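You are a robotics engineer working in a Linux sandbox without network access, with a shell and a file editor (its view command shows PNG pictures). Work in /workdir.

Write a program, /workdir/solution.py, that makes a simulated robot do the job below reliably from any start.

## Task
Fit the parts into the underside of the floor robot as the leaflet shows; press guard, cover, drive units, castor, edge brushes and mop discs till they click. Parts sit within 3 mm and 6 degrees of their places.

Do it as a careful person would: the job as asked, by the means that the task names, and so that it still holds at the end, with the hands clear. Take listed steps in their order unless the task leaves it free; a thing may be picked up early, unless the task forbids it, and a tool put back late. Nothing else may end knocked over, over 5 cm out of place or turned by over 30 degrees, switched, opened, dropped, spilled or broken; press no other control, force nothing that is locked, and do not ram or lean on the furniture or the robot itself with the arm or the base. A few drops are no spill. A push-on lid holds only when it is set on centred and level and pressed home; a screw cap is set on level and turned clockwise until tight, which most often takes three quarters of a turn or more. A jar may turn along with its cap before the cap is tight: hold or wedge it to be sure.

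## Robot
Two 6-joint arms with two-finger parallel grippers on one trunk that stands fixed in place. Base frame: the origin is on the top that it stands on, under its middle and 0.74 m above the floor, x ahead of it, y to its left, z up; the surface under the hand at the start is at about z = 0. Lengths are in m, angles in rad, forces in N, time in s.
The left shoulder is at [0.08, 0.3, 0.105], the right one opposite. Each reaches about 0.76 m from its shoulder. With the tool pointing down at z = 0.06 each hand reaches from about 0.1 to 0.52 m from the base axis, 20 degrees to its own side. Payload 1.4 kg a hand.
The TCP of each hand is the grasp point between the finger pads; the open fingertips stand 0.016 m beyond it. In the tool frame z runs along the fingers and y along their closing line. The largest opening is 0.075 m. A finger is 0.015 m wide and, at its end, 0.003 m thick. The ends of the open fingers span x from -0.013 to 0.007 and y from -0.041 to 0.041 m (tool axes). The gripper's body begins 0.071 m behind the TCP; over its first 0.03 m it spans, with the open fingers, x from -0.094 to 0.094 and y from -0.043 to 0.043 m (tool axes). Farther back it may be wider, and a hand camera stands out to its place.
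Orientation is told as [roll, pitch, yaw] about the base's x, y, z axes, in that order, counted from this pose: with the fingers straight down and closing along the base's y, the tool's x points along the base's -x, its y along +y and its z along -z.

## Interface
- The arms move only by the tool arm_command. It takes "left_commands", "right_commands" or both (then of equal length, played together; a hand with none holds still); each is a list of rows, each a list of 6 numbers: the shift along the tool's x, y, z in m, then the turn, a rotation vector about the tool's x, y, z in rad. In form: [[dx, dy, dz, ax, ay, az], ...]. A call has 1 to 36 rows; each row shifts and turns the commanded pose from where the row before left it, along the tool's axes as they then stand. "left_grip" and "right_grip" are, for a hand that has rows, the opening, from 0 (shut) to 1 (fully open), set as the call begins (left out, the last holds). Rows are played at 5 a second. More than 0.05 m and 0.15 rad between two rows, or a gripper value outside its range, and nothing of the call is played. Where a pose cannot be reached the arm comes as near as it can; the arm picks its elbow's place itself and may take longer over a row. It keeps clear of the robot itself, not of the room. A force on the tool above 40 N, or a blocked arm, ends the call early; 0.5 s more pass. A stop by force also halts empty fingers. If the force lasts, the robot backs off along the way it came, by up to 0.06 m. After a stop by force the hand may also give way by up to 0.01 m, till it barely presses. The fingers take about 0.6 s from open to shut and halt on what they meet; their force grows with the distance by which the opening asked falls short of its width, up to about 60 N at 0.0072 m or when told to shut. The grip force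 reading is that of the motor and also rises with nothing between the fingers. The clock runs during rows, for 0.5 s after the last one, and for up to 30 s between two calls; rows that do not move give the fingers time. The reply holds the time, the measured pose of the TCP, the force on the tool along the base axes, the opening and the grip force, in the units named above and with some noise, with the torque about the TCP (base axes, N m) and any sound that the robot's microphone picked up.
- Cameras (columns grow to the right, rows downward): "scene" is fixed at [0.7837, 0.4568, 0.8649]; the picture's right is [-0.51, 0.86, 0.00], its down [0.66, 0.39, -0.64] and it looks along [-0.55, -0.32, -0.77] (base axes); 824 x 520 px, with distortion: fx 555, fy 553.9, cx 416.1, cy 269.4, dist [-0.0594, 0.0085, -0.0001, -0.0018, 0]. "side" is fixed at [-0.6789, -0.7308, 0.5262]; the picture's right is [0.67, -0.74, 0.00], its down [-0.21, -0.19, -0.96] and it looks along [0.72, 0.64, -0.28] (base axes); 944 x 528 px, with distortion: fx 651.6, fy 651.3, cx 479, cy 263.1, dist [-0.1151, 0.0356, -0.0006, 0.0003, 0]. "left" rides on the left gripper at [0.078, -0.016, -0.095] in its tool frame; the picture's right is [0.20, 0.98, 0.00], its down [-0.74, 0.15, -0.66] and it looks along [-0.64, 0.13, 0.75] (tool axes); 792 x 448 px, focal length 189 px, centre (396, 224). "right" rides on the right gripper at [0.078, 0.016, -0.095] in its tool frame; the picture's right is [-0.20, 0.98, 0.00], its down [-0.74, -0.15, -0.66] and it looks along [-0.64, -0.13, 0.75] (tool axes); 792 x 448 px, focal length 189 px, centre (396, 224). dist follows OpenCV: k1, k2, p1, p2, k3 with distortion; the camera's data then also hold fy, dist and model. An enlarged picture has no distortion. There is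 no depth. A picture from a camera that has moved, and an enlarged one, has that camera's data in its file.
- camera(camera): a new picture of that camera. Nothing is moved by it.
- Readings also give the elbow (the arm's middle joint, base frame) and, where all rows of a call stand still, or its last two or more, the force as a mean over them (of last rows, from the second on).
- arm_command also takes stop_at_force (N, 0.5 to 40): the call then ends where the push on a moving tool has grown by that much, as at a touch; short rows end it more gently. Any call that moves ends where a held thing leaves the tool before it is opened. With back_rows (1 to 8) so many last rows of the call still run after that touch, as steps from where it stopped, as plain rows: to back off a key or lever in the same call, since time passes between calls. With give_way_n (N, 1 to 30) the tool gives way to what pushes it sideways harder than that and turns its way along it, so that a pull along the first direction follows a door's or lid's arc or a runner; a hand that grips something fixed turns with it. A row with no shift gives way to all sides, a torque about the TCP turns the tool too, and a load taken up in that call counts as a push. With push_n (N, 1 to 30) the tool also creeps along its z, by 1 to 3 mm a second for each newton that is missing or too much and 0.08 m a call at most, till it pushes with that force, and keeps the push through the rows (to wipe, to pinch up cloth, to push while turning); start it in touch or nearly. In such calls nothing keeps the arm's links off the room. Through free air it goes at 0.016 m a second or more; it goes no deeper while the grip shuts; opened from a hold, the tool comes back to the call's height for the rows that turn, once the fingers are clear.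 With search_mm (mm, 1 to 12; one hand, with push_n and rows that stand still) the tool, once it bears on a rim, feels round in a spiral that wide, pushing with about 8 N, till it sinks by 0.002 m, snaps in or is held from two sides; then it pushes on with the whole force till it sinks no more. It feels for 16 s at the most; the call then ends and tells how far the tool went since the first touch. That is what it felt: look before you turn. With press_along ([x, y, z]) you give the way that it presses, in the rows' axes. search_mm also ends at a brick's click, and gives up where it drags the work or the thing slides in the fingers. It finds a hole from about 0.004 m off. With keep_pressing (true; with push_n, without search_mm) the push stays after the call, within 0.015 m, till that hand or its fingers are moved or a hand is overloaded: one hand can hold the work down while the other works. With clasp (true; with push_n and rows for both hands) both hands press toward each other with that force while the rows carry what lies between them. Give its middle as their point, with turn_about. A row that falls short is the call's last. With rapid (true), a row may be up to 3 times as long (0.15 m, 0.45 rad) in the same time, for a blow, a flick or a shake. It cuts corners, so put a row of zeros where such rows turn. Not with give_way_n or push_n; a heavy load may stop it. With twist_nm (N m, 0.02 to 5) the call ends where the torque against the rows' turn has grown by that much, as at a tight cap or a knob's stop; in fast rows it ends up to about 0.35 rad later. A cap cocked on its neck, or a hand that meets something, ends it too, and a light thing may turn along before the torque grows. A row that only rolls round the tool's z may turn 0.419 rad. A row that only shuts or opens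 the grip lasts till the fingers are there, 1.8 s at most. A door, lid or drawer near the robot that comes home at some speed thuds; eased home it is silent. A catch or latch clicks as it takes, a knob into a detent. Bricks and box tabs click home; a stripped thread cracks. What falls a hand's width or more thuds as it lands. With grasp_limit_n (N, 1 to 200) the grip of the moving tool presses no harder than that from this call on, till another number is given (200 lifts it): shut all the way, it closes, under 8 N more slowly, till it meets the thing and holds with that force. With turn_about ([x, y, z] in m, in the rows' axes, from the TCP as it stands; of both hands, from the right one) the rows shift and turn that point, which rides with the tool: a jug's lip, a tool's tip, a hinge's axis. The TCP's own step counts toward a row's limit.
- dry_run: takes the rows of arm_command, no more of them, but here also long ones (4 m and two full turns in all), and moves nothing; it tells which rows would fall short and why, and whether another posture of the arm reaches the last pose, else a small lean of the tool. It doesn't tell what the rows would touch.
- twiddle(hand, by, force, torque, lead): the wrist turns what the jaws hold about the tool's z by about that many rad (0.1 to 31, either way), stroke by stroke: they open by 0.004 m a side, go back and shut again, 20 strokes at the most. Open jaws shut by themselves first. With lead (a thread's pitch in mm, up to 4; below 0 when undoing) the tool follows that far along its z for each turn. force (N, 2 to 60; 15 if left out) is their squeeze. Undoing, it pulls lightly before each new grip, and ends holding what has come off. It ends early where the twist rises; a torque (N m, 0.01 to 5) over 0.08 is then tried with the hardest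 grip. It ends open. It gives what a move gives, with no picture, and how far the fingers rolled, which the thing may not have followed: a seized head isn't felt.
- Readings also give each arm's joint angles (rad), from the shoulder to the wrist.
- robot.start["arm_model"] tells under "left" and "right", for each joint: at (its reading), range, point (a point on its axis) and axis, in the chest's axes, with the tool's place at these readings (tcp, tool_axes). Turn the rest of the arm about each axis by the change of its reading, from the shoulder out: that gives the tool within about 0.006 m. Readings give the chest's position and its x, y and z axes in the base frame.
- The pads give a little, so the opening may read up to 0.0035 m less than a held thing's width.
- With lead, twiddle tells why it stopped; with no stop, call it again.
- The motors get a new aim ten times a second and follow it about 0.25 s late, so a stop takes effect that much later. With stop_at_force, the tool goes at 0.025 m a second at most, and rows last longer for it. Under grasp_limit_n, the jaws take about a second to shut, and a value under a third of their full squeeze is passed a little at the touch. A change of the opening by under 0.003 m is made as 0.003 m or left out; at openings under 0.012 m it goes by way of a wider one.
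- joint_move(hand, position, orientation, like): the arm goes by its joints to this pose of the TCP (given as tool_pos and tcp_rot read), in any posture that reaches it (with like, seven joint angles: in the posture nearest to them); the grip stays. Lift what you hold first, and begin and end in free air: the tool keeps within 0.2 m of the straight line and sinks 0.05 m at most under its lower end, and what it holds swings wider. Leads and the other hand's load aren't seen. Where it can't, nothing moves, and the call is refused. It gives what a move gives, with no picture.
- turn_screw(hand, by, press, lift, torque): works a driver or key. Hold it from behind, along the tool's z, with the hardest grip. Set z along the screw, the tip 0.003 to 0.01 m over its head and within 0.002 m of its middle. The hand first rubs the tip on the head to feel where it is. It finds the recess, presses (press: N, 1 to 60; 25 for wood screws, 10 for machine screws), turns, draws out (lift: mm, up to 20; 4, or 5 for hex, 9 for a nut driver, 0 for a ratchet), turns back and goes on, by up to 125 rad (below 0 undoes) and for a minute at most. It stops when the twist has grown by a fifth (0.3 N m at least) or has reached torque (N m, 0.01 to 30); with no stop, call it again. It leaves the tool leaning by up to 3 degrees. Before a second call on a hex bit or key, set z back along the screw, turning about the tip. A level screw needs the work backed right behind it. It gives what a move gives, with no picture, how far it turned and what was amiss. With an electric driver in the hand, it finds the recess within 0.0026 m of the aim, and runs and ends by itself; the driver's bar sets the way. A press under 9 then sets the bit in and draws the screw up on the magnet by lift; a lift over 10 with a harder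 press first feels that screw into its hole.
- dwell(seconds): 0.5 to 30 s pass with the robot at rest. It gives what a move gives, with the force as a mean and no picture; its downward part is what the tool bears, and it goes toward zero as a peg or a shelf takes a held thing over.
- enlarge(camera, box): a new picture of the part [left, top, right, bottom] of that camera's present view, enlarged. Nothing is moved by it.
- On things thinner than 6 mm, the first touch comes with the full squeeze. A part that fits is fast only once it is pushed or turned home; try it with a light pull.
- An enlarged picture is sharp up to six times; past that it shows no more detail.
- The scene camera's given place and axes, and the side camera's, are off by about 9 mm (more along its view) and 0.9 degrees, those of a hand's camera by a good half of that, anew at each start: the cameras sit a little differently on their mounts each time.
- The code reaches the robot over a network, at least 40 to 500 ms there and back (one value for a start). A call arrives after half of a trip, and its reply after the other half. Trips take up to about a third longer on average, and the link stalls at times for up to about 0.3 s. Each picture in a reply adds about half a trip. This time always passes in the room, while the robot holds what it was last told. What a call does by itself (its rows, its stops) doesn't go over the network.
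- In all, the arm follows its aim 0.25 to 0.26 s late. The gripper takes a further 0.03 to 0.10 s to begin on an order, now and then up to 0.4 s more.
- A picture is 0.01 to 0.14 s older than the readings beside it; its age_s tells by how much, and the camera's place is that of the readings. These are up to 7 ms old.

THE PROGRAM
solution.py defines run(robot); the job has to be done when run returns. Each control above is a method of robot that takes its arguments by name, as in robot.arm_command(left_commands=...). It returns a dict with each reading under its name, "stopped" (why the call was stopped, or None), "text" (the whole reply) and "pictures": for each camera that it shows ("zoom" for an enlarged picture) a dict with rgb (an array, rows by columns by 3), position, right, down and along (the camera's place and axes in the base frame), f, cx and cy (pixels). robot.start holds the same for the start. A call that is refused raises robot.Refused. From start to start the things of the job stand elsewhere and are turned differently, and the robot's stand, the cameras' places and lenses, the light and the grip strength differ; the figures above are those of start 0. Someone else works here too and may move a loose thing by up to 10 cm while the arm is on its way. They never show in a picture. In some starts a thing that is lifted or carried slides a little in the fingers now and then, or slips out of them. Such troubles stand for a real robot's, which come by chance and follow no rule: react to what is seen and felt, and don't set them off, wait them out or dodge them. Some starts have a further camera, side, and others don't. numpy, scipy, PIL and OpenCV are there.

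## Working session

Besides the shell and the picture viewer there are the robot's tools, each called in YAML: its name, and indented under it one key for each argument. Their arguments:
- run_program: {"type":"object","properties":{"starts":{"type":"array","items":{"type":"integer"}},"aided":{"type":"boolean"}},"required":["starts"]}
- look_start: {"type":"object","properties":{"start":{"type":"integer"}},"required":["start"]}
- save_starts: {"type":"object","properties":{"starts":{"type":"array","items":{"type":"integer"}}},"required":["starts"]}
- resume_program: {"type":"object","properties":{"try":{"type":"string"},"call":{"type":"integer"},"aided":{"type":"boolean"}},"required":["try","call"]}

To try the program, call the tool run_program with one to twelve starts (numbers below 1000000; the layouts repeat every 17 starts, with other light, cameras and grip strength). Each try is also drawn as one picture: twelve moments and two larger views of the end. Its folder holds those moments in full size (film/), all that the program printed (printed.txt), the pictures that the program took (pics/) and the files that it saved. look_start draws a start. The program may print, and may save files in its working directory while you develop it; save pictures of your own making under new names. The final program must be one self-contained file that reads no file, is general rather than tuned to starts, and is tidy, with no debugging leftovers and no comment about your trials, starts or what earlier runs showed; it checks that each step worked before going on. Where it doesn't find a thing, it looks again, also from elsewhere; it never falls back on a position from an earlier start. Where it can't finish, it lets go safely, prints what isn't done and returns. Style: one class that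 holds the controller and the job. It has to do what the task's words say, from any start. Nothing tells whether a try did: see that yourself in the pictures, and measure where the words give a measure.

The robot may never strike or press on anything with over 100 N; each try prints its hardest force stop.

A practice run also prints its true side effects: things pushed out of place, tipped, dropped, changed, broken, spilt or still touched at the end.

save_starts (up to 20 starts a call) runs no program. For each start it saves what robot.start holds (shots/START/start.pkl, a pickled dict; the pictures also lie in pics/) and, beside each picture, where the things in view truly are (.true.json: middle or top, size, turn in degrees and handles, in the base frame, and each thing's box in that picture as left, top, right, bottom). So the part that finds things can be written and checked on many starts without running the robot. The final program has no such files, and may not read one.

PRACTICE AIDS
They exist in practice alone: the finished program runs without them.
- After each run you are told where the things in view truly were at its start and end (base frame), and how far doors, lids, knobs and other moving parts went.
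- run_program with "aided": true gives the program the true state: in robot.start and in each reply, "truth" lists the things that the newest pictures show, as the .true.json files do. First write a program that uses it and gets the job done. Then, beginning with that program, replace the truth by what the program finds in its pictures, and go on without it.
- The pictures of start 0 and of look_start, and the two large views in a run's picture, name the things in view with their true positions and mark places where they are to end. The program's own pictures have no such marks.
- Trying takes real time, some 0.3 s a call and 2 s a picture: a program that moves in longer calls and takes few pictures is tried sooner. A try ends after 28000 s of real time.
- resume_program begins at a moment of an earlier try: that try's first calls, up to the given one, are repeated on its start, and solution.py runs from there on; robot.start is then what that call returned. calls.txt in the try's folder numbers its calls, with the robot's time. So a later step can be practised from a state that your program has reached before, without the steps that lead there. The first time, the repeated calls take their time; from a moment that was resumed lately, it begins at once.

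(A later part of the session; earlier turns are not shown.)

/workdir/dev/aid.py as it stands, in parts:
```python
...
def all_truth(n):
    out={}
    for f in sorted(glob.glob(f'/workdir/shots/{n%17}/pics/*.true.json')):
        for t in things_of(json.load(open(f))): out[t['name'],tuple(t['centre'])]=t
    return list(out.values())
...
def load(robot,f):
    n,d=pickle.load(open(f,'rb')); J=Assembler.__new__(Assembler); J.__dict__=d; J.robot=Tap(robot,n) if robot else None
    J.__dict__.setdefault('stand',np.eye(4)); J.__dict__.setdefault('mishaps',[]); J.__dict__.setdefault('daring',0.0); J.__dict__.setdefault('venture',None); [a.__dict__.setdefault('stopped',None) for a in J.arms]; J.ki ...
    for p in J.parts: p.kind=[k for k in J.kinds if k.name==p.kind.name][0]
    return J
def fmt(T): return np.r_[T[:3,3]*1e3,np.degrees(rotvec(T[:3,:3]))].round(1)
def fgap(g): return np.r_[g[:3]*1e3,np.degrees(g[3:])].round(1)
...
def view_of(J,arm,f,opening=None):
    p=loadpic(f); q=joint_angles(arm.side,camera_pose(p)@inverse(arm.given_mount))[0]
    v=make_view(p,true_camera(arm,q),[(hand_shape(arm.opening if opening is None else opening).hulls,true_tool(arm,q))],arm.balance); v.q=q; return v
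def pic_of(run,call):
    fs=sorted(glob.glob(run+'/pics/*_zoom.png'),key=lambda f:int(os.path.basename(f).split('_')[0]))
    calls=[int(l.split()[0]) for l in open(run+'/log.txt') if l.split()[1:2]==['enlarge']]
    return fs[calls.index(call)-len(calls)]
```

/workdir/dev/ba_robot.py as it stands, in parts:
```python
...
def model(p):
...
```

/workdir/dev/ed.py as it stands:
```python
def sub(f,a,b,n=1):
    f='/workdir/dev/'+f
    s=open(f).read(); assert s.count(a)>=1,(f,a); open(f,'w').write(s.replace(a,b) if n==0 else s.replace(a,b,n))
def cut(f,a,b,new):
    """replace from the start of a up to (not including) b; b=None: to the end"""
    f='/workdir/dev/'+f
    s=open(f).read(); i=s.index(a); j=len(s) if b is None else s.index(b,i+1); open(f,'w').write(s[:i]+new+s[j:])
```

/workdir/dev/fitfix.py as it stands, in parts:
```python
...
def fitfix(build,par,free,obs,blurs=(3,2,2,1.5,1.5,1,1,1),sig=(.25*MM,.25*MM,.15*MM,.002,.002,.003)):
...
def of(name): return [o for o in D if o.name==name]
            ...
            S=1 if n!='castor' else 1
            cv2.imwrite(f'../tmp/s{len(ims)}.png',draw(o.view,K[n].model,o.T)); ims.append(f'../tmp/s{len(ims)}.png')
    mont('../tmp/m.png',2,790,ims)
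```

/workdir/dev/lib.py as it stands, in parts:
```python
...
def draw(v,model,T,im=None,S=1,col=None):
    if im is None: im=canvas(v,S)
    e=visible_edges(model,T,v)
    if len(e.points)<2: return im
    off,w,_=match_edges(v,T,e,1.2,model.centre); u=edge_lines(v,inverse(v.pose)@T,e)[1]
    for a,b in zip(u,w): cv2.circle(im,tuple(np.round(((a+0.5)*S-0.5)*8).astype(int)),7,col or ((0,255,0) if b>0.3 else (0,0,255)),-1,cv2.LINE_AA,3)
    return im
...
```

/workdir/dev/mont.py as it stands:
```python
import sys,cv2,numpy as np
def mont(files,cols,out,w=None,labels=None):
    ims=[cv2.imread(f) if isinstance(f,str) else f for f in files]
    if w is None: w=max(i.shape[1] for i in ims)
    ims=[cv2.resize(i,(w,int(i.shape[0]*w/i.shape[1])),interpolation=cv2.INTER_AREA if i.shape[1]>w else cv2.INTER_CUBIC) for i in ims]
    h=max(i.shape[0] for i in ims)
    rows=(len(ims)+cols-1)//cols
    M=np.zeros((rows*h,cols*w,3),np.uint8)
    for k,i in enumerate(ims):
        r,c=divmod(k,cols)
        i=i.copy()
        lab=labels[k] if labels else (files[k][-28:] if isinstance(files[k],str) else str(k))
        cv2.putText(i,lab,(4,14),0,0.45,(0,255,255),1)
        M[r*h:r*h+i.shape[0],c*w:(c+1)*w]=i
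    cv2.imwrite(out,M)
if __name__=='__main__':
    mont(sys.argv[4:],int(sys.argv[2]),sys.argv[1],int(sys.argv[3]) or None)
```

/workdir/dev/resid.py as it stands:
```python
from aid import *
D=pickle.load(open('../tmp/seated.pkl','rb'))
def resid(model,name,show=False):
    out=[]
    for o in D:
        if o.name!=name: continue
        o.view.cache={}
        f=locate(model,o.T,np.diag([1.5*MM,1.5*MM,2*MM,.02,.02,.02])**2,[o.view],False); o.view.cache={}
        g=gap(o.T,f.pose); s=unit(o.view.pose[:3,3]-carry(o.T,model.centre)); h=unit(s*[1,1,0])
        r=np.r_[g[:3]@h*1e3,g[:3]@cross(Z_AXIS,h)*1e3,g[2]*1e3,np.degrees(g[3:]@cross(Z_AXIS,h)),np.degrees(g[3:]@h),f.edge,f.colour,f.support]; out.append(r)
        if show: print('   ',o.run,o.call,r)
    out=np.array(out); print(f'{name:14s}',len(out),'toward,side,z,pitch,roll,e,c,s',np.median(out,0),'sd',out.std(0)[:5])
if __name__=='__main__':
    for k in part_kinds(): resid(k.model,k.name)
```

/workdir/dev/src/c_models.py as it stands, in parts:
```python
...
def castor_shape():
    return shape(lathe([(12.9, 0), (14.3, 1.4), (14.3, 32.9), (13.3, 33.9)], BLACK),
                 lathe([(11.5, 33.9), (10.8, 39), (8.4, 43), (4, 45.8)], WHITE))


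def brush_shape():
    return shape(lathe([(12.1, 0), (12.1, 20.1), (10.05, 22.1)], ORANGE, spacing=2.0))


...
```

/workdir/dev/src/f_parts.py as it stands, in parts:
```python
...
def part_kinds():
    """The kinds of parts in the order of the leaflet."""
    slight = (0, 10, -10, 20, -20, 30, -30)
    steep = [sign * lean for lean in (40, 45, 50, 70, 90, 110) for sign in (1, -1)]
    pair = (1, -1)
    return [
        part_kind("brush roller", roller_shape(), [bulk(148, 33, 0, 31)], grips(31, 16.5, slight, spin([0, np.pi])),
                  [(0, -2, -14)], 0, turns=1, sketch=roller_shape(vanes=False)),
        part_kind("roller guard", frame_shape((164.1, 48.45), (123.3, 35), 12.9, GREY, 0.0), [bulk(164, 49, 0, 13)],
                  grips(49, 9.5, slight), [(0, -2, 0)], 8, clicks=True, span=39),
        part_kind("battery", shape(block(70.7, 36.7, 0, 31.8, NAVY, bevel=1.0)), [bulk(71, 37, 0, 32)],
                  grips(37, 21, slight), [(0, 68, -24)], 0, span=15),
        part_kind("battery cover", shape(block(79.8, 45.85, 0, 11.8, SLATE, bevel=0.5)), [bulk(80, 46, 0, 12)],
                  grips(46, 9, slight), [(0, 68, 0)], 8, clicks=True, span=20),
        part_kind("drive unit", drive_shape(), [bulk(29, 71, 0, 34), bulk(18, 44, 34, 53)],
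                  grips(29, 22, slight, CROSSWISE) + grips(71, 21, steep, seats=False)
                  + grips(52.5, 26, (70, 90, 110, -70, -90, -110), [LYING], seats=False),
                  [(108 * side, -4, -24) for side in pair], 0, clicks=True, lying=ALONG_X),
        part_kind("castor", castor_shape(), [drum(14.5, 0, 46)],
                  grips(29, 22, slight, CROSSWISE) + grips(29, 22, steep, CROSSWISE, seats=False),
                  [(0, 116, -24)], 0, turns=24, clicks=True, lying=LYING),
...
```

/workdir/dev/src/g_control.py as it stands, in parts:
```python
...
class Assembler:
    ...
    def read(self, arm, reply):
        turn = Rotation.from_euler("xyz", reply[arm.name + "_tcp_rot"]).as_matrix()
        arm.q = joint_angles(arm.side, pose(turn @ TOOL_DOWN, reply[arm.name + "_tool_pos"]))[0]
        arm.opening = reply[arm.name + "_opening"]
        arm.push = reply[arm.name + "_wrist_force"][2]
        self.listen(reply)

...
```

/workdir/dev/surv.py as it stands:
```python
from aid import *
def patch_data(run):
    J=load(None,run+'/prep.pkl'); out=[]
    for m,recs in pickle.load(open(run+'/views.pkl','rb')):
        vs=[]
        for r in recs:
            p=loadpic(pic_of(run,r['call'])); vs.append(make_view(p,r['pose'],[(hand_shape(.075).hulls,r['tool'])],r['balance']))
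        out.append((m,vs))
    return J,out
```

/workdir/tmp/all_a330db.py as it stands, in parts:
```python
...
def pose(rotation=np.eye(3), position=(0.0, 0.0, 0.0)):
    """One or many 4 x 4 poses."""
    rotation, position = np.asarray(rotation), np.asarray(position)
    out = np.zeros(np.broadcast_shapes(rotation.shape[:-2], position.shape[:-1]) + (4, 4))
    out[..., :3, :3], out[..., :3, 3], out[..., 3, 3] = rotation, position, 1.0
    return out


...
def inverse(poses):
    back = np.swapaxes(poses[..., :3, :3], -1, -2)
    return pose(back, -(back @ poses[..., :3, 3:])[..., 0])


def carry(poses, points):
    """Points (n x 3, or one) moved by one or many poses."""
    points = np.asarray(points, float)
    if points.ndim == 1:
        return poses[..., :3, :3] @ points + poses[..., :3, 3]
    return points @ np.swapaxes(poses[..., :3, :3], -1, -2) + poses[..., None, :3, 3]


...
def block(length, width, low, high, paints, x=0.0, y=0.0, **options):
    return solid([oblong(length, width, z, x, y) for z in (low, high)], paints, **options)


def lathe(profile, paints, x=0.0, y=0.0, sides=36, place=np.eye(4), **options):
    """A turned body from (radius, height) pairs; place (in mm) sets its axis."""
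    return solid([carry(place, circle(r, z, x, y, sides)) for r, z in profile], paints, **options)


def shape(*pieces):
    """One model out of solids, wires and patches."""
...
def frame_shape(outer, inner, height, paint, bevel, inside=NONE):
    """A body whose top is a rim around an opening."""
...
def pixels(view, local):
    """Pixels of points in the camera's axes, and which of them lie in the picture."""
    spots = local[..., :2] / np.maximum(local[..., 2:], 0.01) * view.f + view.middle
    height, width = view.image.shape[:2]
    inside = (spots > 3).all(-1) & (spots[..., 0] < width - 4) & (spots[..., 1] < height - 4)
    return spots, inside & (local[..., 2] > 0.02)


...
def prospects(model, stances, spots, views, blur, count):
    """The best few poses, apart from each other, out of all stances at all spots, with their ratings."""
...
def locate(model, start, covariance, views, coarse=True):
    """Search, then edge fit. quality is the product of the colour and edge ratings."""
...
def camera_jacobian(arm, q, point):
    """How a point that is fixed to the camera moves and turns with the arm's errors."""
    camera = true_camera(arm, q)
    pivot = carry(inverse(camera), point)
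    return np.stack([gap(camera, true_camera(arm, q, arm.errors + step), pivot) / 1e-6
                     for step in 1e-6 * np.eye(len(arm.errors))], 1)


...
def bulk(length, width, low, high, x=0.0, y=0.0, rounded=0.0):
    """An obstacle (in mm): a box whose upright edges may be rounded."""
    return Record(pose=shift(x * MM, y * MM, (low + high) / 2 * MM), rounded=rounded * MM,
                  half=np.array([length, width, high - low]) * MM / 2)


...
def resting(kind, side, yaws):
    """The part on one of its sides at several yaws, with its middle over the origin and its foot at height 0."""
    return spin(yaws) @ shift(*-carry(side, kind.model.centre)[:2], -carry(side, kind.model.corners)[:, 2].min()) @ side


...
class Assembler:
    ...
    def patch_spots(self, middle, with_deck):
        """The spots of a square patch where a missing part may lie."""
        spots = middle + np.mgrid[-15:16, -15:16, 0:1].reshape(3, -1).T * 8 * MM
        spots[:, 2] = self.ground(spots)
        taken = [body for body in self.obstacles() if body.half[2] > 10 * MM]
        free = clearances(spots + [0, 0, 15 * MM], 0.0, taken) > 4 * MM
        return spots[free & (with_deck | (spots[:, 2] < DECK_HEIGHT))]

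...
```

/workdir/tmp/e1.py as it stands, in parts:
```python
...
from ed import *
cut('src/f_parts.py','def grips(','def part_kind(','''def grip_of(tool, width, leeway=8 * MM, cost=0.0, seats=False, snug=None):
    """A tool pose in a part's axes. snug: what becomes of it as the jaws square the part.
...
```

View /workdir/tmp/m.png

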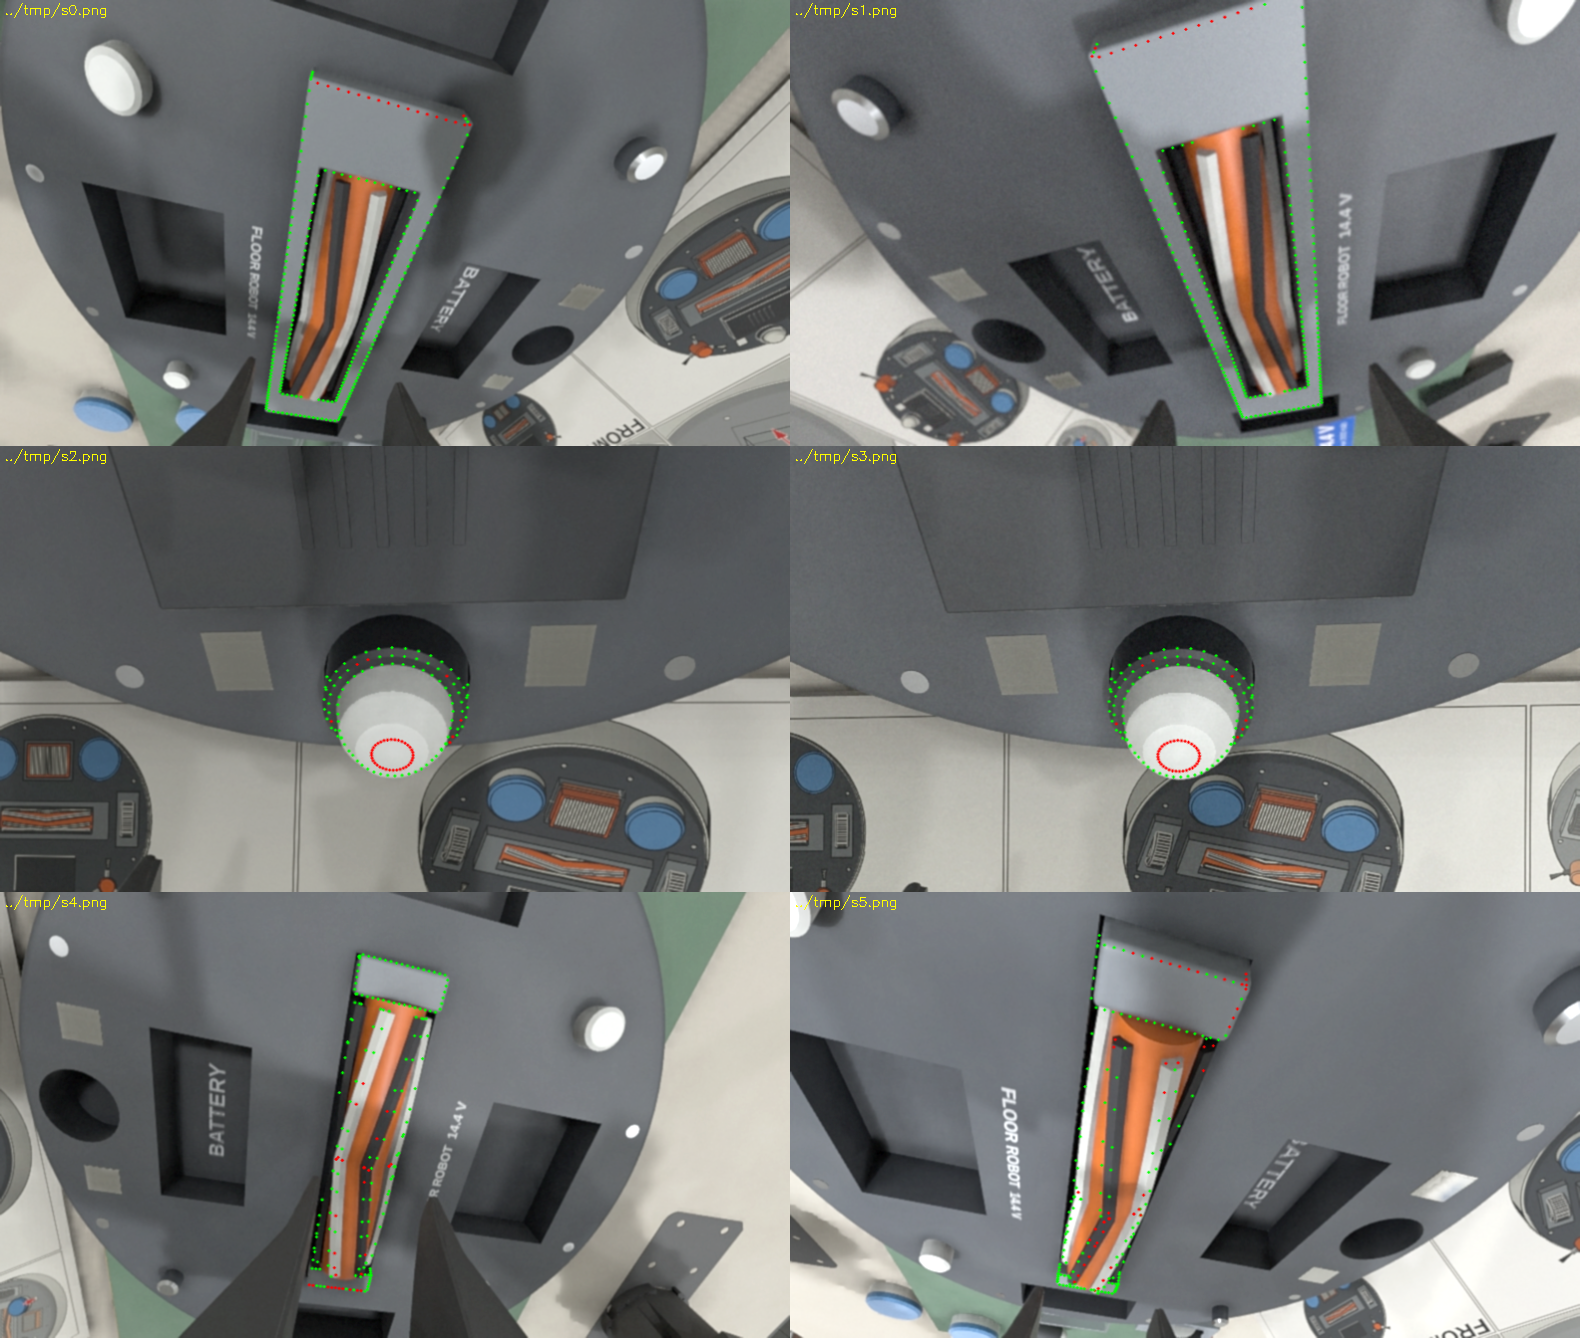

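```bash
cd /workdir/dev && cat > t.py <<'E'
from fitfix import *
m=fitfix(lambda p:frame_shape((p.L,p.W),(p.l,p.w),p.h,GREY,0.0),dict(L=164.1,W=48.45,l=123.3,w=35,h=12.9),list('LWlw'),of('roller guard')); resid(m,'roller guard')
m=fitfix(lambda p:frame_shape((p.L,p.W),(p.l,p.w),p.h,GREY,0.0),dict(L=164.1,W=48.45,l=123.3,w=35,h=12.9),list('LWlwh'),of('roller guard')); resid(m,'roller guard')
def cs(p): return shape(lathe([(p.r-1.4, 0), (p.r, 1.4), (p.r, p.h-p.b), (p.r-p.b, p.h)], BLACK),lathe([(p.r0, p.h), (p.r1, p.h1), (p.r2, p.h2), (4.6,p.h3),(0.5, p.h3+.7)], WHITE))
P=dict(r=14.3,h=33.9,b=1.0,r0=11.5,r1=10.8,h1=39,r2=8.4,h2=43,h3=45.3)
resid(cs(Record(**P)),'castor')
m=fitfix(cs,P,['r','h','b','r0','r1','h1','r2','h2'],of('castor')); resid(m,'castor')
for i,o in enumerate(of('castor')): cv2.imwrite(f'../tmp/s{i}.png',draw(o.view,m,o.T,S=2)[300:800,500:1100])
m=fitfix(lambda p:shape(block(p.L,p.W,0,p.h,NAVY,bevel=1.0)),dict(L=70.7,W=36.7,h=31.8),list('LWh'),of('battery')); resid(m,'battery')
m=fitfix(lambda p:shape(block(p.L,p.W,0,p.h,SLATE,bevel=.5)),dict(L=79.8,W=45.85,h=11.8),list('LWh'),of('battery cover')); resid(m,'battery cover')
E
python t.py; ls ../runs/025_start135/*confirm* | head -40 | xargs -n1 basename | tr '\n' ' '; grep -B1 "confirm" ../runs/025_start135/log.txt | grep -v "^--" | paste - - | cut -c1-150 | sed 's/enlarge camera=//; s/box=\[[^]]*\]//' | head -50
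```

```text
{'L': 165.99, 'W': 49.07, 'l': 124.51, 'w': 35.04} q [0.9  0.9  0.89 0.9  0.9  0.89]
roller guard   6 toward,side,z,pitch,roll,e,c,s [-0.07 -0.    0.08  0.09 -0.13  0.94  0.83  0.9 ] sd [0.12 0.14 0.21 0.1  0.11]
{'L': 165.8, 'W': 48.98, 'l': 124.39, 'w': 34.98, 'h': 13.16} q [0.9  0.9  0.89 0.9  0.9  0.89]
roller guard   6 toward,side,z,pitch,roll,e,c,s [ 0.03 -0.    0.01  0.07 -0.14  0.94  0.83  0.9 ] sd [0.12 0.14 0.2  0.09 0.09]
castor         2 toward,side,z,pitch,roll,e,c,s [ 0.67 -0.12  1.31  0.18 -0.24  0.91  0.84  0.79] sd [0.06 0.07 0.12 0.12 0.01]
{'r': 14.48, 'h': 34.37, 'b': 1.03, 'r0': 11.58, 'r1': 10.55, 'h1': 40.43, 'r2': 7.63, 'h2': 44.25} q [0.81 0.79]
castor         2 toward,side,z,pitch,roll,e,c,s [-0.03 -0.2  -0.05 -0.03 -0.37  0.87  0.84  0.67] sd [0.01 0.14 0.08 0.17 0.1 ]
{'L': 70.34, 'W': 36.62, 'h': 32.1} q [0.82 0.87 0.82 0.83 0.84 0.87]
battery        6 toward,side,z,pitch,roll,e,c,s [-0.19 -0.06 -0.    0.12 -0.12  0.92  0.4   0.84] sd [0.43 0.27 0.48 0.39 0.26]
{'L': 79.53, 'W': 45.55, 'h': 12.34} q [0.73 0.71 0.7  0.77]
battery cover  4 toward,side,z,pitch,roll,e,c,s [ 0.19  0.    0.09 -0.37  0.03  0.91  0.46  0.72] sd [0.38 0.14 0.42 0.07 0.22]
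v0114_confirm.jpg v0117_confirm.jpg v0120_confirm.jpg v0122_confirm.jpg v0125_confirm.jpg v0127_confirm.jpg v0217_confirm.jpg v0221_confirm.jpg v0224_confirm.jpg v0228_confirm.jpg v0251_confirm.jpg v0253_confirm.jpg v0255_confirm.jpg v0270_confirm.jpg v0276_confirm.jpg v0296_confirm.jpg v0303_confirm.jpg v0385_confirm.jpg v0392_confirm.jpg v0394_confirm.jpg v0415_confirm.jpg v0417_confirm.jpg v0424_confirm.jpg v0426_confirm.jpg v0446_confirm.jpg v0533_confirm.jpg v0582_confirm.jpg v0671_confirm.jpg v0678_confirm.jpg v0680_confirm.jpg v0701_confirm.jpg v0725_confirm.jpg v0757_confirm.jpg v0815_confirm.jpg v0850_confirm.jpg v0852_confirm.jpg v0855_confirm.jpg v0962_confirm.jpg v0997_confirm.jpg 114 right   	    confirm q 0.31 c 0.46 e 0.46 s 0.36 n 138 [-5.1  4.   3.4 -1.1  2.5 -0.5]
117 right   	    confirm q 0.38 c 0.60 e 0.49 s 0.41 n 138 [-3.2 -2.1 -3.1  2.7 -2.5  0.7]
120 left   	    confirm q 0.38 c 0.64 e 0.47 s 0.40 n 107 [ 1.7 -2.9 -0.9 -1.7 -0.2 -0.8]
122 left   	    confirm q 0.35 c 0.64 e 0.43 s 0.38 n 84 [-2.5 -2.4 -0.2 -0.1  0.7 -0.1]
125 right   	    confirm q 0.04 c 0.16 e 0.11 s 0.06 n 138 [-0.4 -0.6  0.6 -0.2 -1.7  2.4]
127 right   	    confirm q 0.10 c 0.11 e 0.30 s 0.15 n 138 [-4.8 -2.8 -1.4  1.   3.5 -0.8]
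217 right   	    confirm q 0.08 c 0.04 e 0.40 s 0.14 n 38 [10.2  2.2 -3.2 -0.1  0.4 -0.1]
221 right   	    confirm q 0.26 c 0.43 e 0.40 s 0.26 n 124 [ 1.9 -4.  -2.4 -0.3 -1.4  1.6]
224 right   	    confirm q 0.18 c 0.66 e 0.22 s 0.23 n 170 [-2.4  1.4  1.4  1.3 -1.1  0.2]
228 left   	    confirm q 0.65 c 0.69 e 0.78 s 0.65 n 267 [-0.1 -0.  -2.5 -1.1  0.6  0.3]
251 left   	    confirm q 0.40 c 0.61 e 0.51 s 0.45 n 138 [-1.3  3.1 -0.7 -1.1  2.6  0.8]
253 left   	    confirm q 0.20 c 0.68 e 0.25 s 0.24 n 122 [-0.   0.8 -0.7 -5.   1.   0.5]
255 left   	    confirm q 0.12 c 0.19 e 0.27 s 0.20 n 138 [-3.4  0.9  0.5 -0.3  0.3  0.3]
270 right   	    confirm q 0.24 c 0.31 e 0.44 s 0.39 n 107 [ 2.7 -6.8 -0.1  0.6  0.6  0.3]
276 right   	    confirm q 0.75 c 0.83 e 0.82 s 0.72 n 107 [-3.   2.5 -0.1  5.5 -2.5 -2.5]
296 right   	    confirm q 0.13 c 0.55 e 0.17 s 0.13 n 185 [-4.2  1.6 -2.6 -1.1 -3.9  0. ]
303 right   	    confirm q 0.00 c 0.00 e 0.00 s 0.00 n 0 [ 0.1 -0.   0.  -0.  -0.   0. ]
385 right   	    confirm q 0.36 c 0.70 e 0.43 s 0.37 n 166 [-2.6 -2.8 -1.7  1.1  0.6 -0.5]
392 right   	    confirm q 0.25 c 0.36 e 0.42 s 0.25 n 118 [-0.8 -1.1  1.7 -3.7  0.1  1.7]
394 right   	    confirm q 0.11 c 0.10 e 0.34 s 0.19 n 102 [ 4.9 -2.4  4.5 -3.8  1.1 -1.9]
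415 right   	    confirm q 0.44 c 0.50 e 0.63 s 0.35 n 139 [ 1.5 -1.6 -4.6 -0.7  3.4  1.7]
417 right   	    confirm q 0.09 c 0.07 e 0.35 s 0.19 n 84 [ 0.2 -0.5 -0.8 -0.4  2.3 -2.2]
424 right   	    confirm q 0.10 c 0.20 e 0.23 s 0.11 n 129 [-5.9 -1.5 -4.6 -0.  -1.7 -0.7]
426 right   	    confirm q 0.41 c 0.62 e 0.52 s 0.21 n 142 [ 1.2  2.5  2.  -1.1 -3.6  3.3]
446 right   	    confirm q 0.23 c 0.67 e 0.28 s 0.24 n 184 [-1.9  1.6 -2.  -0.5 -1.7 -0. ]
533 right   	    confirm q 0.26 c 0.74 e 0.30 s 0.40 n 161 [ 2.6  1.3 -2.8  0.2 -0.4  0.1]
582 right   	    confirm q 0.26 c 0.42 e 0.40 s 0.32 n 68 [-2.7 -0.6 -1.4  0.   4.1 -0.3]
671 right   	    confirm q 0.35 c 0.65 e 0.43 s 0.43 n 165 [ 2.4  1.8  1.  -0.8  1.5 -0.4]
678 right   	    confirm q 0.29 c 0.41 e 0.46 s 0.21 n 122 [ 0.7 -1.6 -3.  -6.8  0.7 -0.2]
680 right   	    confirm q 0.10 c 0.10 e 0.31 s 0.20 n 101 [ 7.9 -2.2  4.3 -3.7  0.6 -0.5]
701 right   	    confirm q 0.45 c 0.51 e 0.62 s 0.34 n 139 [ 1.8 -2.3 -4.3 -0.4  1.9 -0.4]
725 right   	    confirm q 0.25 c 0.73 e 0.30 s 0.22 n 184 [-1.3 -0.9 -1.9 -2.  -0.   0. ]
757 left   	    confirm q 0.08 c 0.57 e 0.11 s 0.10 n 136 [ 1.8 -8.2  3.5  3.1  2.7  0.2]
815 right   	    confirm q 0.25 c 0.74 e 0.29 s 0.37 n 164 [ 2.6 -0.8 -0.7  2.6  1.1  0.1]
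850 right   	    confirm q 0.11 c 0.25 e 0.22 s 0.11 n 127 [ 6.2 -1.8  2.3 -0.8 -0.9  1.7]
852 right   	    confirm q 0.34 c 0.51 e 0.47 s 0.26 n 136 [ 1.6  1.8 -0.6 -0.5 -2.2 -1.2]
855 right   	    confirm q 0.11 c 0.05 e 0.48 s 0.21 n 78 [ 0.6 -2.6 -3.5 -0.3  2.9 -2.6]
962 right   	    confirm q 0.67 c 0.81 e 0.75 s 0.61 n 165 [-4.5 -1.7 -5.8 -2.4  8.2  0.3]
997 right   	    confirm q 0.56 c 0.51 e 0.79 s 0.69 n 298 [ 0.7 -0.   0.6  0.6  0.6 -0.4]
```

```bash
cd /workdir/dev && cat > e.py <<'E'
from ed import *
sub('src/f_parts.py','frame_shape((164.1, 48.45), (123.3, 35), 12.9, GREY, 0.0), [bulk(164, 49, 0, 13)]','frame_shape((165.9, 49), (124.45, 35), 13.05, GREY, 0.0), [bulk(166, 49, 0, 13)]')
cut('src/c_models.py','    return shape(lathe([(12.9, 0)','def brush_shape','''    return shape(lathe([(13.05, 0), (14.45, 1.4), (14.45, 33.3), (13.45, 34.3)], BLACK),
                 lathe([(11.6, 34.3), (10.9, 39.45), (8.5, 43.5), (4.7, 45.8), (0.5, 46.5)], WHITE))


''')
sub('src/f_parts.py','block(70.7, 36.7, 0, 31.8, NAVY','block(70.4, 36.6, 0, 32, NAVY')
sub('src/f_parts.py','block(79.8, 45.85, 0, 11.8, SLATE','block(79.7, 45.75, 0, 11.95, SLATE')
E
python e.py; python resid.py; R=../runs/025_start135; python mont.py ../tmp/m.png 3 520 $R/v0114_confirm.jpg $R/v0120_confirm.jpg $R/v0251_confirm.jpg $R/v0385_confirm.jpg $R/v0415_confirm.jpg $R/v0426_confirm.jpg $R/v0671_confirm.jpg $R/v0701_confirm.jpg $R/v0962_confirm.jpg; grep "found\|TROUBLE" $R/log.txt | head -24 | cut -c1-100; python -c "
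from aid import *
for t in all_truth(135): print(t['name'],t['centre'],t['tilt'],end='; ')"
```

```text
brush roller   6 toward,side,z,pitch,roll,e,c,s [ 0.12 -0.28  0.61  0.13 -0.21  0.76  0.61  0.71] sd [0.53 0.46 0.17 0.25 0.42]
roller guard   6 toward,side,z,pitch,roll,e,c,s [-0.02 -0.    0.05  0.07 -0.14  0.94  0.83  0.9 ] sd [0.12 0.14 0.2  0.09 0.09]
battery        6 toward,side,z,pitch,roll,e,c,s [-0.19 -0.04  0.14  0.2  -0.1   0.92  0.4   0.85] sd [0.39 0.25 0.47 0.31 0.26]
battery cover  4 toward,side,z,pitch,roll,e,c,s [-0.02 -0.   -0.06 -0.26  0.21  0.91  0.46  0.73] sd [0.36 0.11 0.4  0.03 0.24]
drive unit     12 toward,side,z,pitch,roll,e,c,s [0.   0.   0.12 0.34 0.   0.89 0.71 0.84] sd [0.12 0.21 0.23 0.25 0.48]
castor         2 toward,side,z,pitch,roll,e,c,s [-0.18 -0.13 -0.24 -0.04 -0.25  0.92  0.84  0.8 ] sd [0.05 0.08 0.11 0.11 0.  ]
dust box       2 toward,side,z,pitch,roll,e,c,s [ 0.29  0.02 -0.08 -0.02  0.15  0.94  0.47  0.86] sd [0.03 0.3  0.13 0.15 0.1 ]
filter         2 toward,side,z,pitch,roll,e,c,s [-0.19  0.85  0.06  0.06 -0.02  0.93  0.61  0.83] sd [0.22 0.11 0.16 0.06 0.04]
edge brush     4 toward,side,z,pitch,roll,e,c,s [-0.3  -0.05 -0.23  0.13  0.02  0.89  0.61  0.67] sd [0.11 0.16 0.37 0.07 0.07]
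mop disc       4 toward,side,z,pitch,roll,e,c,s [-0.34 -0.05 -0.02  0.22  0.02  0.93  0.65  0.69] sd [0.14 0.09 0.27 0.13 0.04]
>> 364 found edge brush [291. 124.   6.] 3 0.75
>> 364 found battery cover [125. -37.   8.] 14 0.75
>> 364 found edge brush [188. 104.   7.] 1 0.74
>> 364 found roller guard [362.  25.   9.] 1 0.72
>> 364 found filter [ 334. -636.    6.] 3 0.7
>> 364 found mop disc [ 234. -579.   13.] 0 0.67
>> 364 found brush roller [486.  91.   8.] 18 0.65
>> 364 found drive unit [ 422. -448.   24.] 86 0.63
>> 364 found mop disc [ 121. -537.    2.] 1 0.63
>> 364 found battery [290.  33.   9.] 0 0.63
>> 364 found dust box [ 315. -454.    8.] 1 0.57
>> 364 found drive unit [ 407. -650.   13.] 93 0.57
>> 364 TROUBLE a castor was not found
>> 651 TROUBLE a castor was not found
>> 941 TROUBLE a castor was not found
>> 962 found castor [ 343. -543.   22.] 99 0.67
>> 981 TROUBLE the left arm was stopped on its way
>> 997 found brush roller [227. -39.  15.] 1 0.57
>> 1009 TROUBLE the fingers do not get around the brush roller
>> 1025 TROUBLE the fingers do not get around the brush roller
>> 1045 TROUBLE the fingers do not get around the brush roller
>> 1061 TROUBLE the fingers do not get around the brush roller
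>> 1077 TROUBLE the fingers do not get around the brush roller
>> 1096 TROUBLE the fingers do not get around the brush roller
floor robot [0.343, -0.23, 0.049] 0; brush roller [0.5, 0.107, 0.026] 18; battery pack [0.303, 0.046, 0.028] 0; dust box [0.33, -0.44, 0.029] 0; filter cassette [0.351, -0.617, 0.022] 0; roller guard [0.375, 0.04, 0.019] 0; battery cover [0.143, -0.034, 0.013] 9; drive unit [0.456, -0.418, 0.026] 90; edge brush [0.292, 0.138, 0.023] 0; mop disc [0.139, -0.523, 0.011] 0; drive unit [0.444, -0.635, 0.023] 94; edge brush [0.205, 0.112, 0.023] 0; mop disc [0.253, -0.564, 0.023] 0; ball castor [0.385, -0.517, 0.026] 90; floor robot board [0.335, -0.23, 0.006] 0; 
```

View /workdir/tmp/m.png

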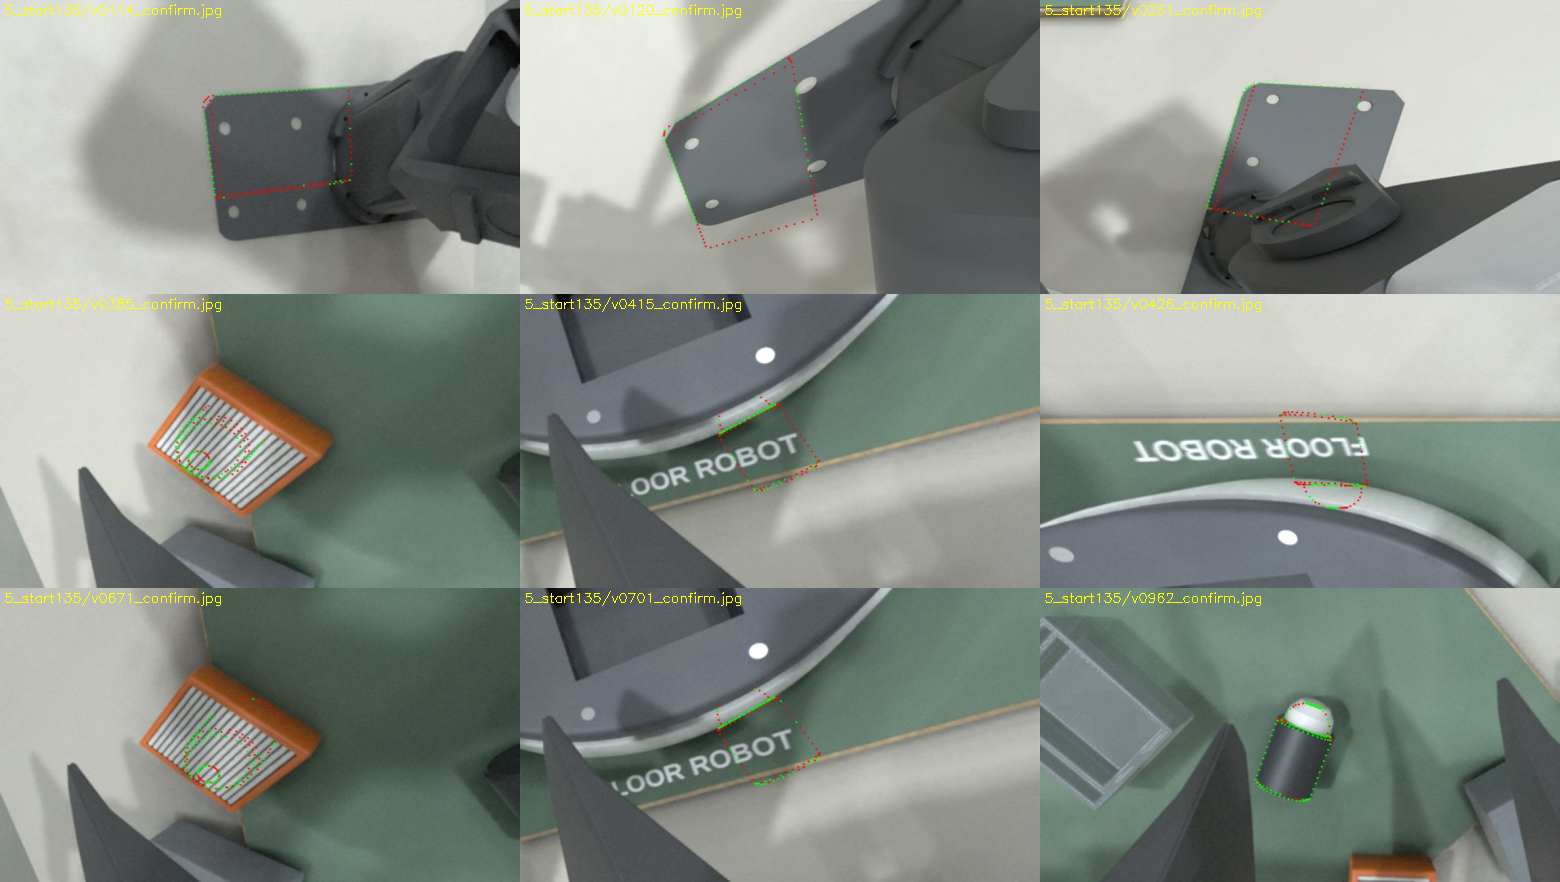

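```bash
cd /workdir/dev && cat t2.py; grep -B3 "patch" ../runs/025_start135/log.txt | grep "enlarge\|patch" | cut -c1-60 | head -60 | tr '\n' '|'; ls ../runs/025_start135/c*.pkl | head -5
```

```text
from surv import *
import sys
for run in sys.argv[1:]:
    n=int(run.split('start')[1]); J,D=patch_data(run); P=[Record(kind=k,pose=None,seat=None) for k in J.kinds for _ in k.seats]; B=J.board; adopt(J,all_truth(n)); TP=J.parts; J.parts=P; J.board=B
    t0=time.time(); F=[]; order=J.patches(); D.sort(key=lambda d:np.argmin([norm(d[0]-m) for m in order])); done=None
    for i,(m,vs) in enumerate(D):
        vs=vs[:2]
        for v in vs: v.blockers.append((J.deck_model.hulls,J.deck))
        J.recognise(J.patch_spots(m,False),vs,P,F)
        for v in vs: v.cache.clear()
        A=J.allot(P,F)
        if len(A)==13 and min(f.quality for _,f in A)>SURE: break
    out=[]
    for p in TP:
        k=p.kind; g=[f for _,f in A if f.kind is k and norm(gap(f.pose,p.pose,k.model.centre)[:3])<.014]
        out.append(f'{k.name[-6:]} {g[0].quality:.2f}/{g[0].score:.2f}' if g else k.name+' MISS')
    bad=sorted([(round(float(f.quality),2),f.kind.name) for f in F if not any(f.kind is p.kind and norm(gap(f.pose,p.pose,f.kind.model.centre)[:3])<.03 for p in TP)])[::-1][:3]
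    print(n,'time',round(time.time()-t0),'patches',i+1,len(F),*sorted(out),bad)
65 enlarge camera=left box=[196  52 606 284]  |67 enlarge camera=left box=[226   0 659 245]  |>> 67 patch 0 [0.32 0.12 0.  ] 2 [('edge brus', 0.75), ('edg|74 enlarge camera=right box=[ 56  15 529 282]  |>> 74 patch 1 [ 0.32 -0.6   0.  ] 2 [('edge brus', 0.75), ('|80 enlarge camera=right box=[334  30 745 262]  |>> 80 patch 2 [ 0.32 -0.36  0.  ] 2 [('edge brus', 0.75), ('|85 enlarge camera=right box=[ 80 150 524 401]  |>> 85 patch 3 [ 0.32 -0.12  0.  ] 2 [('edge brus', 0.75), ('|88 enlarge camera=left box=[294   0 752 259]  |90 enlarge camera=left box=[258   0 786 298]  |>> 90 patch 4 [0.1  0.12 0.  ] 2 [('edge brus', 0.75), ('edg|93 enlarge camera=right box=[234   0 738 285]  |95 enlarge camera=right box=[180   0 554 212]  |>> 95 patch 5 [ 0.1 -0.6  0. ] 2 [('edge brus', 0.75), ('edg|97 enlarge camera=right box=[  0   0 489 276]  |99 enlarge camera=right box=[  0   0 479 271]  |>> 99 patch 6 [ 0.1  -0.36  0.  ] 2 [('edge brus', 0.75), ('|102 enlarge camera=right box=[211  86 620 318]  |104 enlarge camera=right box=[309   0 736 241]  |>> 104 patch 7 [ 0.1  -0.12  0.  ] 2 [('edge brus', 0.75), (|110 enlarge camera=left box=[201   0 600 226]  |>> 110 patch 8 [0.54 0.11 0.  ] 2 [('edge brus', 0.75), ('ed|133 enlarge camera=right box=[152   0 568 236]  |>> 133 patch 9 [ 0.54 -0.61  0.  ] 2 [('edge brus', 0.75), (|137 enlarge camera=right box=[  0   0 521 295]  |139 enlarge camera=right box=[  0   0 496 280]  |>> 139 patch 10 [ 0.54 -0.37  0.  ] 2 [('edge brus', 0.75), |142 enlarge camera=right box=[ 19  45 481 306]  |144 enlarge camera=right box=[120   3 481 207]  |>> 144 patch 11 [ 0.54 -0.13  0.  ] 2 [('edge brus', 0.75), |147 enlarge camera=left box=[306   0 775 265]  |149 enlarge camera=left box=[253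  60 687 305]  |>> 149 patch 12 [0.33 0.36 0.  ] 2 [('edge brus', 0.75), ('e|152 enlarge camera=right box=[118   0 495 213]  |154 enlarge camera=right box=[ 99   0 468 209]  |>> 154 patch 13 [ 0.31 -0.84  0.  ] 2 [('edge brus', 0.75), |156 enlarge camera=right box=[203  35 650 288]  |158 enlarge camera=right box=[297   0 733 247]  |>> 158 patch 14 [ 0.09 -0.84  0.  ] 2 [('edge brus', 0.75), |161 enlarge camera=left box=[  0   0 408 231]  |163 enlarge camera=left box=[336   0 792 258]  |>> 163 patch 15 [0.11 0.36 0.  ] 2 [('edge brus', 0.75), ('e|169 enlarge camera=right box=[  8   0 415 230]  |>> 169 patch 16 [-0.12 -0.6   0.  ] 2 [('edge brus', 0.75), |175 enlarge camera=left box=[  0  47 375 259]  |>> 175 patch 17 [-0.12  0.12  0.  ] 2 [('edge brus', 0.75), |183 enlarge camera=right box=[295   0 792 281]  |>> 183 patch 18 [-0.12 -0.36  0.  ] 2 [('edge brus', 0.75), |189 enlarge camera=right box=[  0  55 481 327]  |>> 189 patch 19 [-0.12 -0.12  0.  ] 2 [('edge brus', 0.75), |192 enlarge camera=left box=[ 79  45 437 247]  |194 enlarge camera=left box=[  7   0 521 291]  |>> 194 patch 20 [0.55 0.35 0.  ] 2 [('edge brus', 0.75), ('e|200 enlarge camera=left box=[294  18 792 299]  |>> 200 patch 21 [-0.11  0.36  0.  ] 2 [('edge brus', 0.75), |206 enlarge camera=right box=[236   0 718 273]  |>> 206 patch 22 [-0.13 -0.84  0.  ] 2 [('edge brus', 0.75), |214 enlarge camera=left box=[140   0 618 270]  |>> 214 patch 23 [0.32 0.12 0.  ] 2 [('edge brus', 0.75), ('e|../runs/025_start135/c1009.pkl
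../runs/025_start135/c1025.pkl
../runs/025_start135/c1045.pkl
../runs/025_start135/c1061.pkl
../runs/025_start135/c1077.pkl
```

```bash
cd /workdir/dev && cat > t.py <<'E'
from aid import *
R='../runs/025_start135'
J=load(None,R+'/c962.pkl'); a=J.arms[1]; k=J.kinds[5]; P=[p for p in J.parts if p.kind is k][0]
print(fmt(J.deck),fmt(J.board),a.errors*1e3, np.sqrt(np.diag(a.covariance))*1e3)
L=open(R+'/log.txt').read().split('\n'); ims=[]
calls=[int(l.split()[0]) for l in L if 'enlarge camera=right' in l and 66<int(l.split()[0])<260]
for c in calls:
    v=view_of(J,a,pic_of(R,c),.075)
    if pixels(v,carry(inverse(v.pose),carry(P.pose,k.model.centre)[None]))[1][0] and len(ims)<9:
        f=locate(k.model,P.pose,np.diag([8*MM]*3+[.1]*3)**2,[v])
        spots=J.patch_spots(np.r_[P.pose[:2,3],0],False) if 0 else np.r_[P.pose[:2,3],.012]+np.mgrid[-5:6,-5:6,0:1].reshape(3,-1).T*8*MM
        pr=prospects(k.sketch,resting(k,k.lying,np.arange(36)*np.pi/18),spots,[v],4*MM,2)
        jac=camera_jacobian(a,v.q,P.pose[:3,3])
        print(c,f'{f.quality:.2f} {f.edge:.2f}',fgap(gap(P.pose,f.pose,k.model.centre)),[(fmt(p)[:3],round(float(s),2)) for p,s in pr], np.sqrt(np.diag(jac@a.covariance@jac.T))[:3]*1e3)
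        cv2.imwrite(f'../tmp/s{len(ims)}.png',draw(v,k.model,P.pose)); ims.append(1)
E
python t.py; python mont.py ../tmp/m.png 3 520 ../tmp/s[0-5].png
```

```text
[ 331.4 -242.6   74.    -0.    -0.   -90.8] [ 319.9 -243.9    0.    -0.    -0.   -90.6] [ -7.45  -3.39  -2.67 -19.98  29.54  41.88 -18.85  -9.05   0.38   4.68   5.15  -3.06   4.61   5.74  -0.41   2.97   1.53   4.07] [2.7  4.5  7.69 5.54 1.45 7.16 1.01 0.88 1.51 0.46 0.96 1.22 1.54 1.51 6.74 5.17 7.07 7.41]
70 0.54 0.80 [ 4.9 -0.8  6.   6.5 -6.9 -0.5] [(array([ 349. , -550.3,   26.4]), 0.46), (array([ 351.9, -539.4,   26.4]), 0.33)] [1.11 1.49 0.63]
74 0.50 0.77 [ 3.2  2.   6.1  4.  -6.8 -0.1] [(array([ 346.6, -547. ,   26.4]), 0.53), (array([ 355.2, -555.5,   26.4]), 0.27)] [1.09 1.36 0.65]
77 0.59 0.65 [-0.5 -0.8 -2.2 -0.7  0.8 -1.6] [(array([ 346.6, -547. ,   26.4]), 0.7), (array([ 343.5, -527.4,   26.4]), 0.48)] [0.76 0.62 0.88]
80 0.60 0.76 [ 9.  -1.8  2.5  2.6 -6.1  0.9] [(array([ 343.9, -531.4,   26.4]), 0.4), (array([ 363.2, -563.5,   26.4]), 0.36)] [0.81 0.67 0.79]
97 0.51 0.67 [11.2 -4.  -1.5  3.1 -7.7 -1.1] [(array([ 344.9, -535.3,   26.4]), 0.44), (array([ 363.2, -531.2,   26.4]), 0.31)] [0.76 1.02 0.76]
99 0.50 0.81 [  4.3   2.4   5.1   5.5 -11.2   3.5] [(array([ 355.2, -523.2,   26.4]), 0.35), (array([ 344.9, -543.3,   26.4]), 0.34)] [0.77 0.78 0.73]
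130 0.58 0.65 [-7.7 -0.2  4.6 -2.8  9.3  5.1] [(array([ 335.9, -523.3,   26.4]), 0.55), (array([ 341. , -504.4,   26.4]), 0.45)] [1.2  1.14 1.14]
133 0.64 0.72 [ 2.5 -0.3  1.1  1.5 -3.5  0.2] [(array([ 346.6, -547. ,   26.4]), 0.66), (array([ 343.5, -527.4,   26.4]), 0.51)] [0.9  1.02 0.82]
231 0.52 0.81 [ 6.1 -1.7  3.6  4.7 -7.3  0.3] [(array([ 349. , -550.3,   26.4]), 0.43), (array([ 343.9, -539.4,   26.4]), 0.3)] [0.89 1.27 0.63]
```

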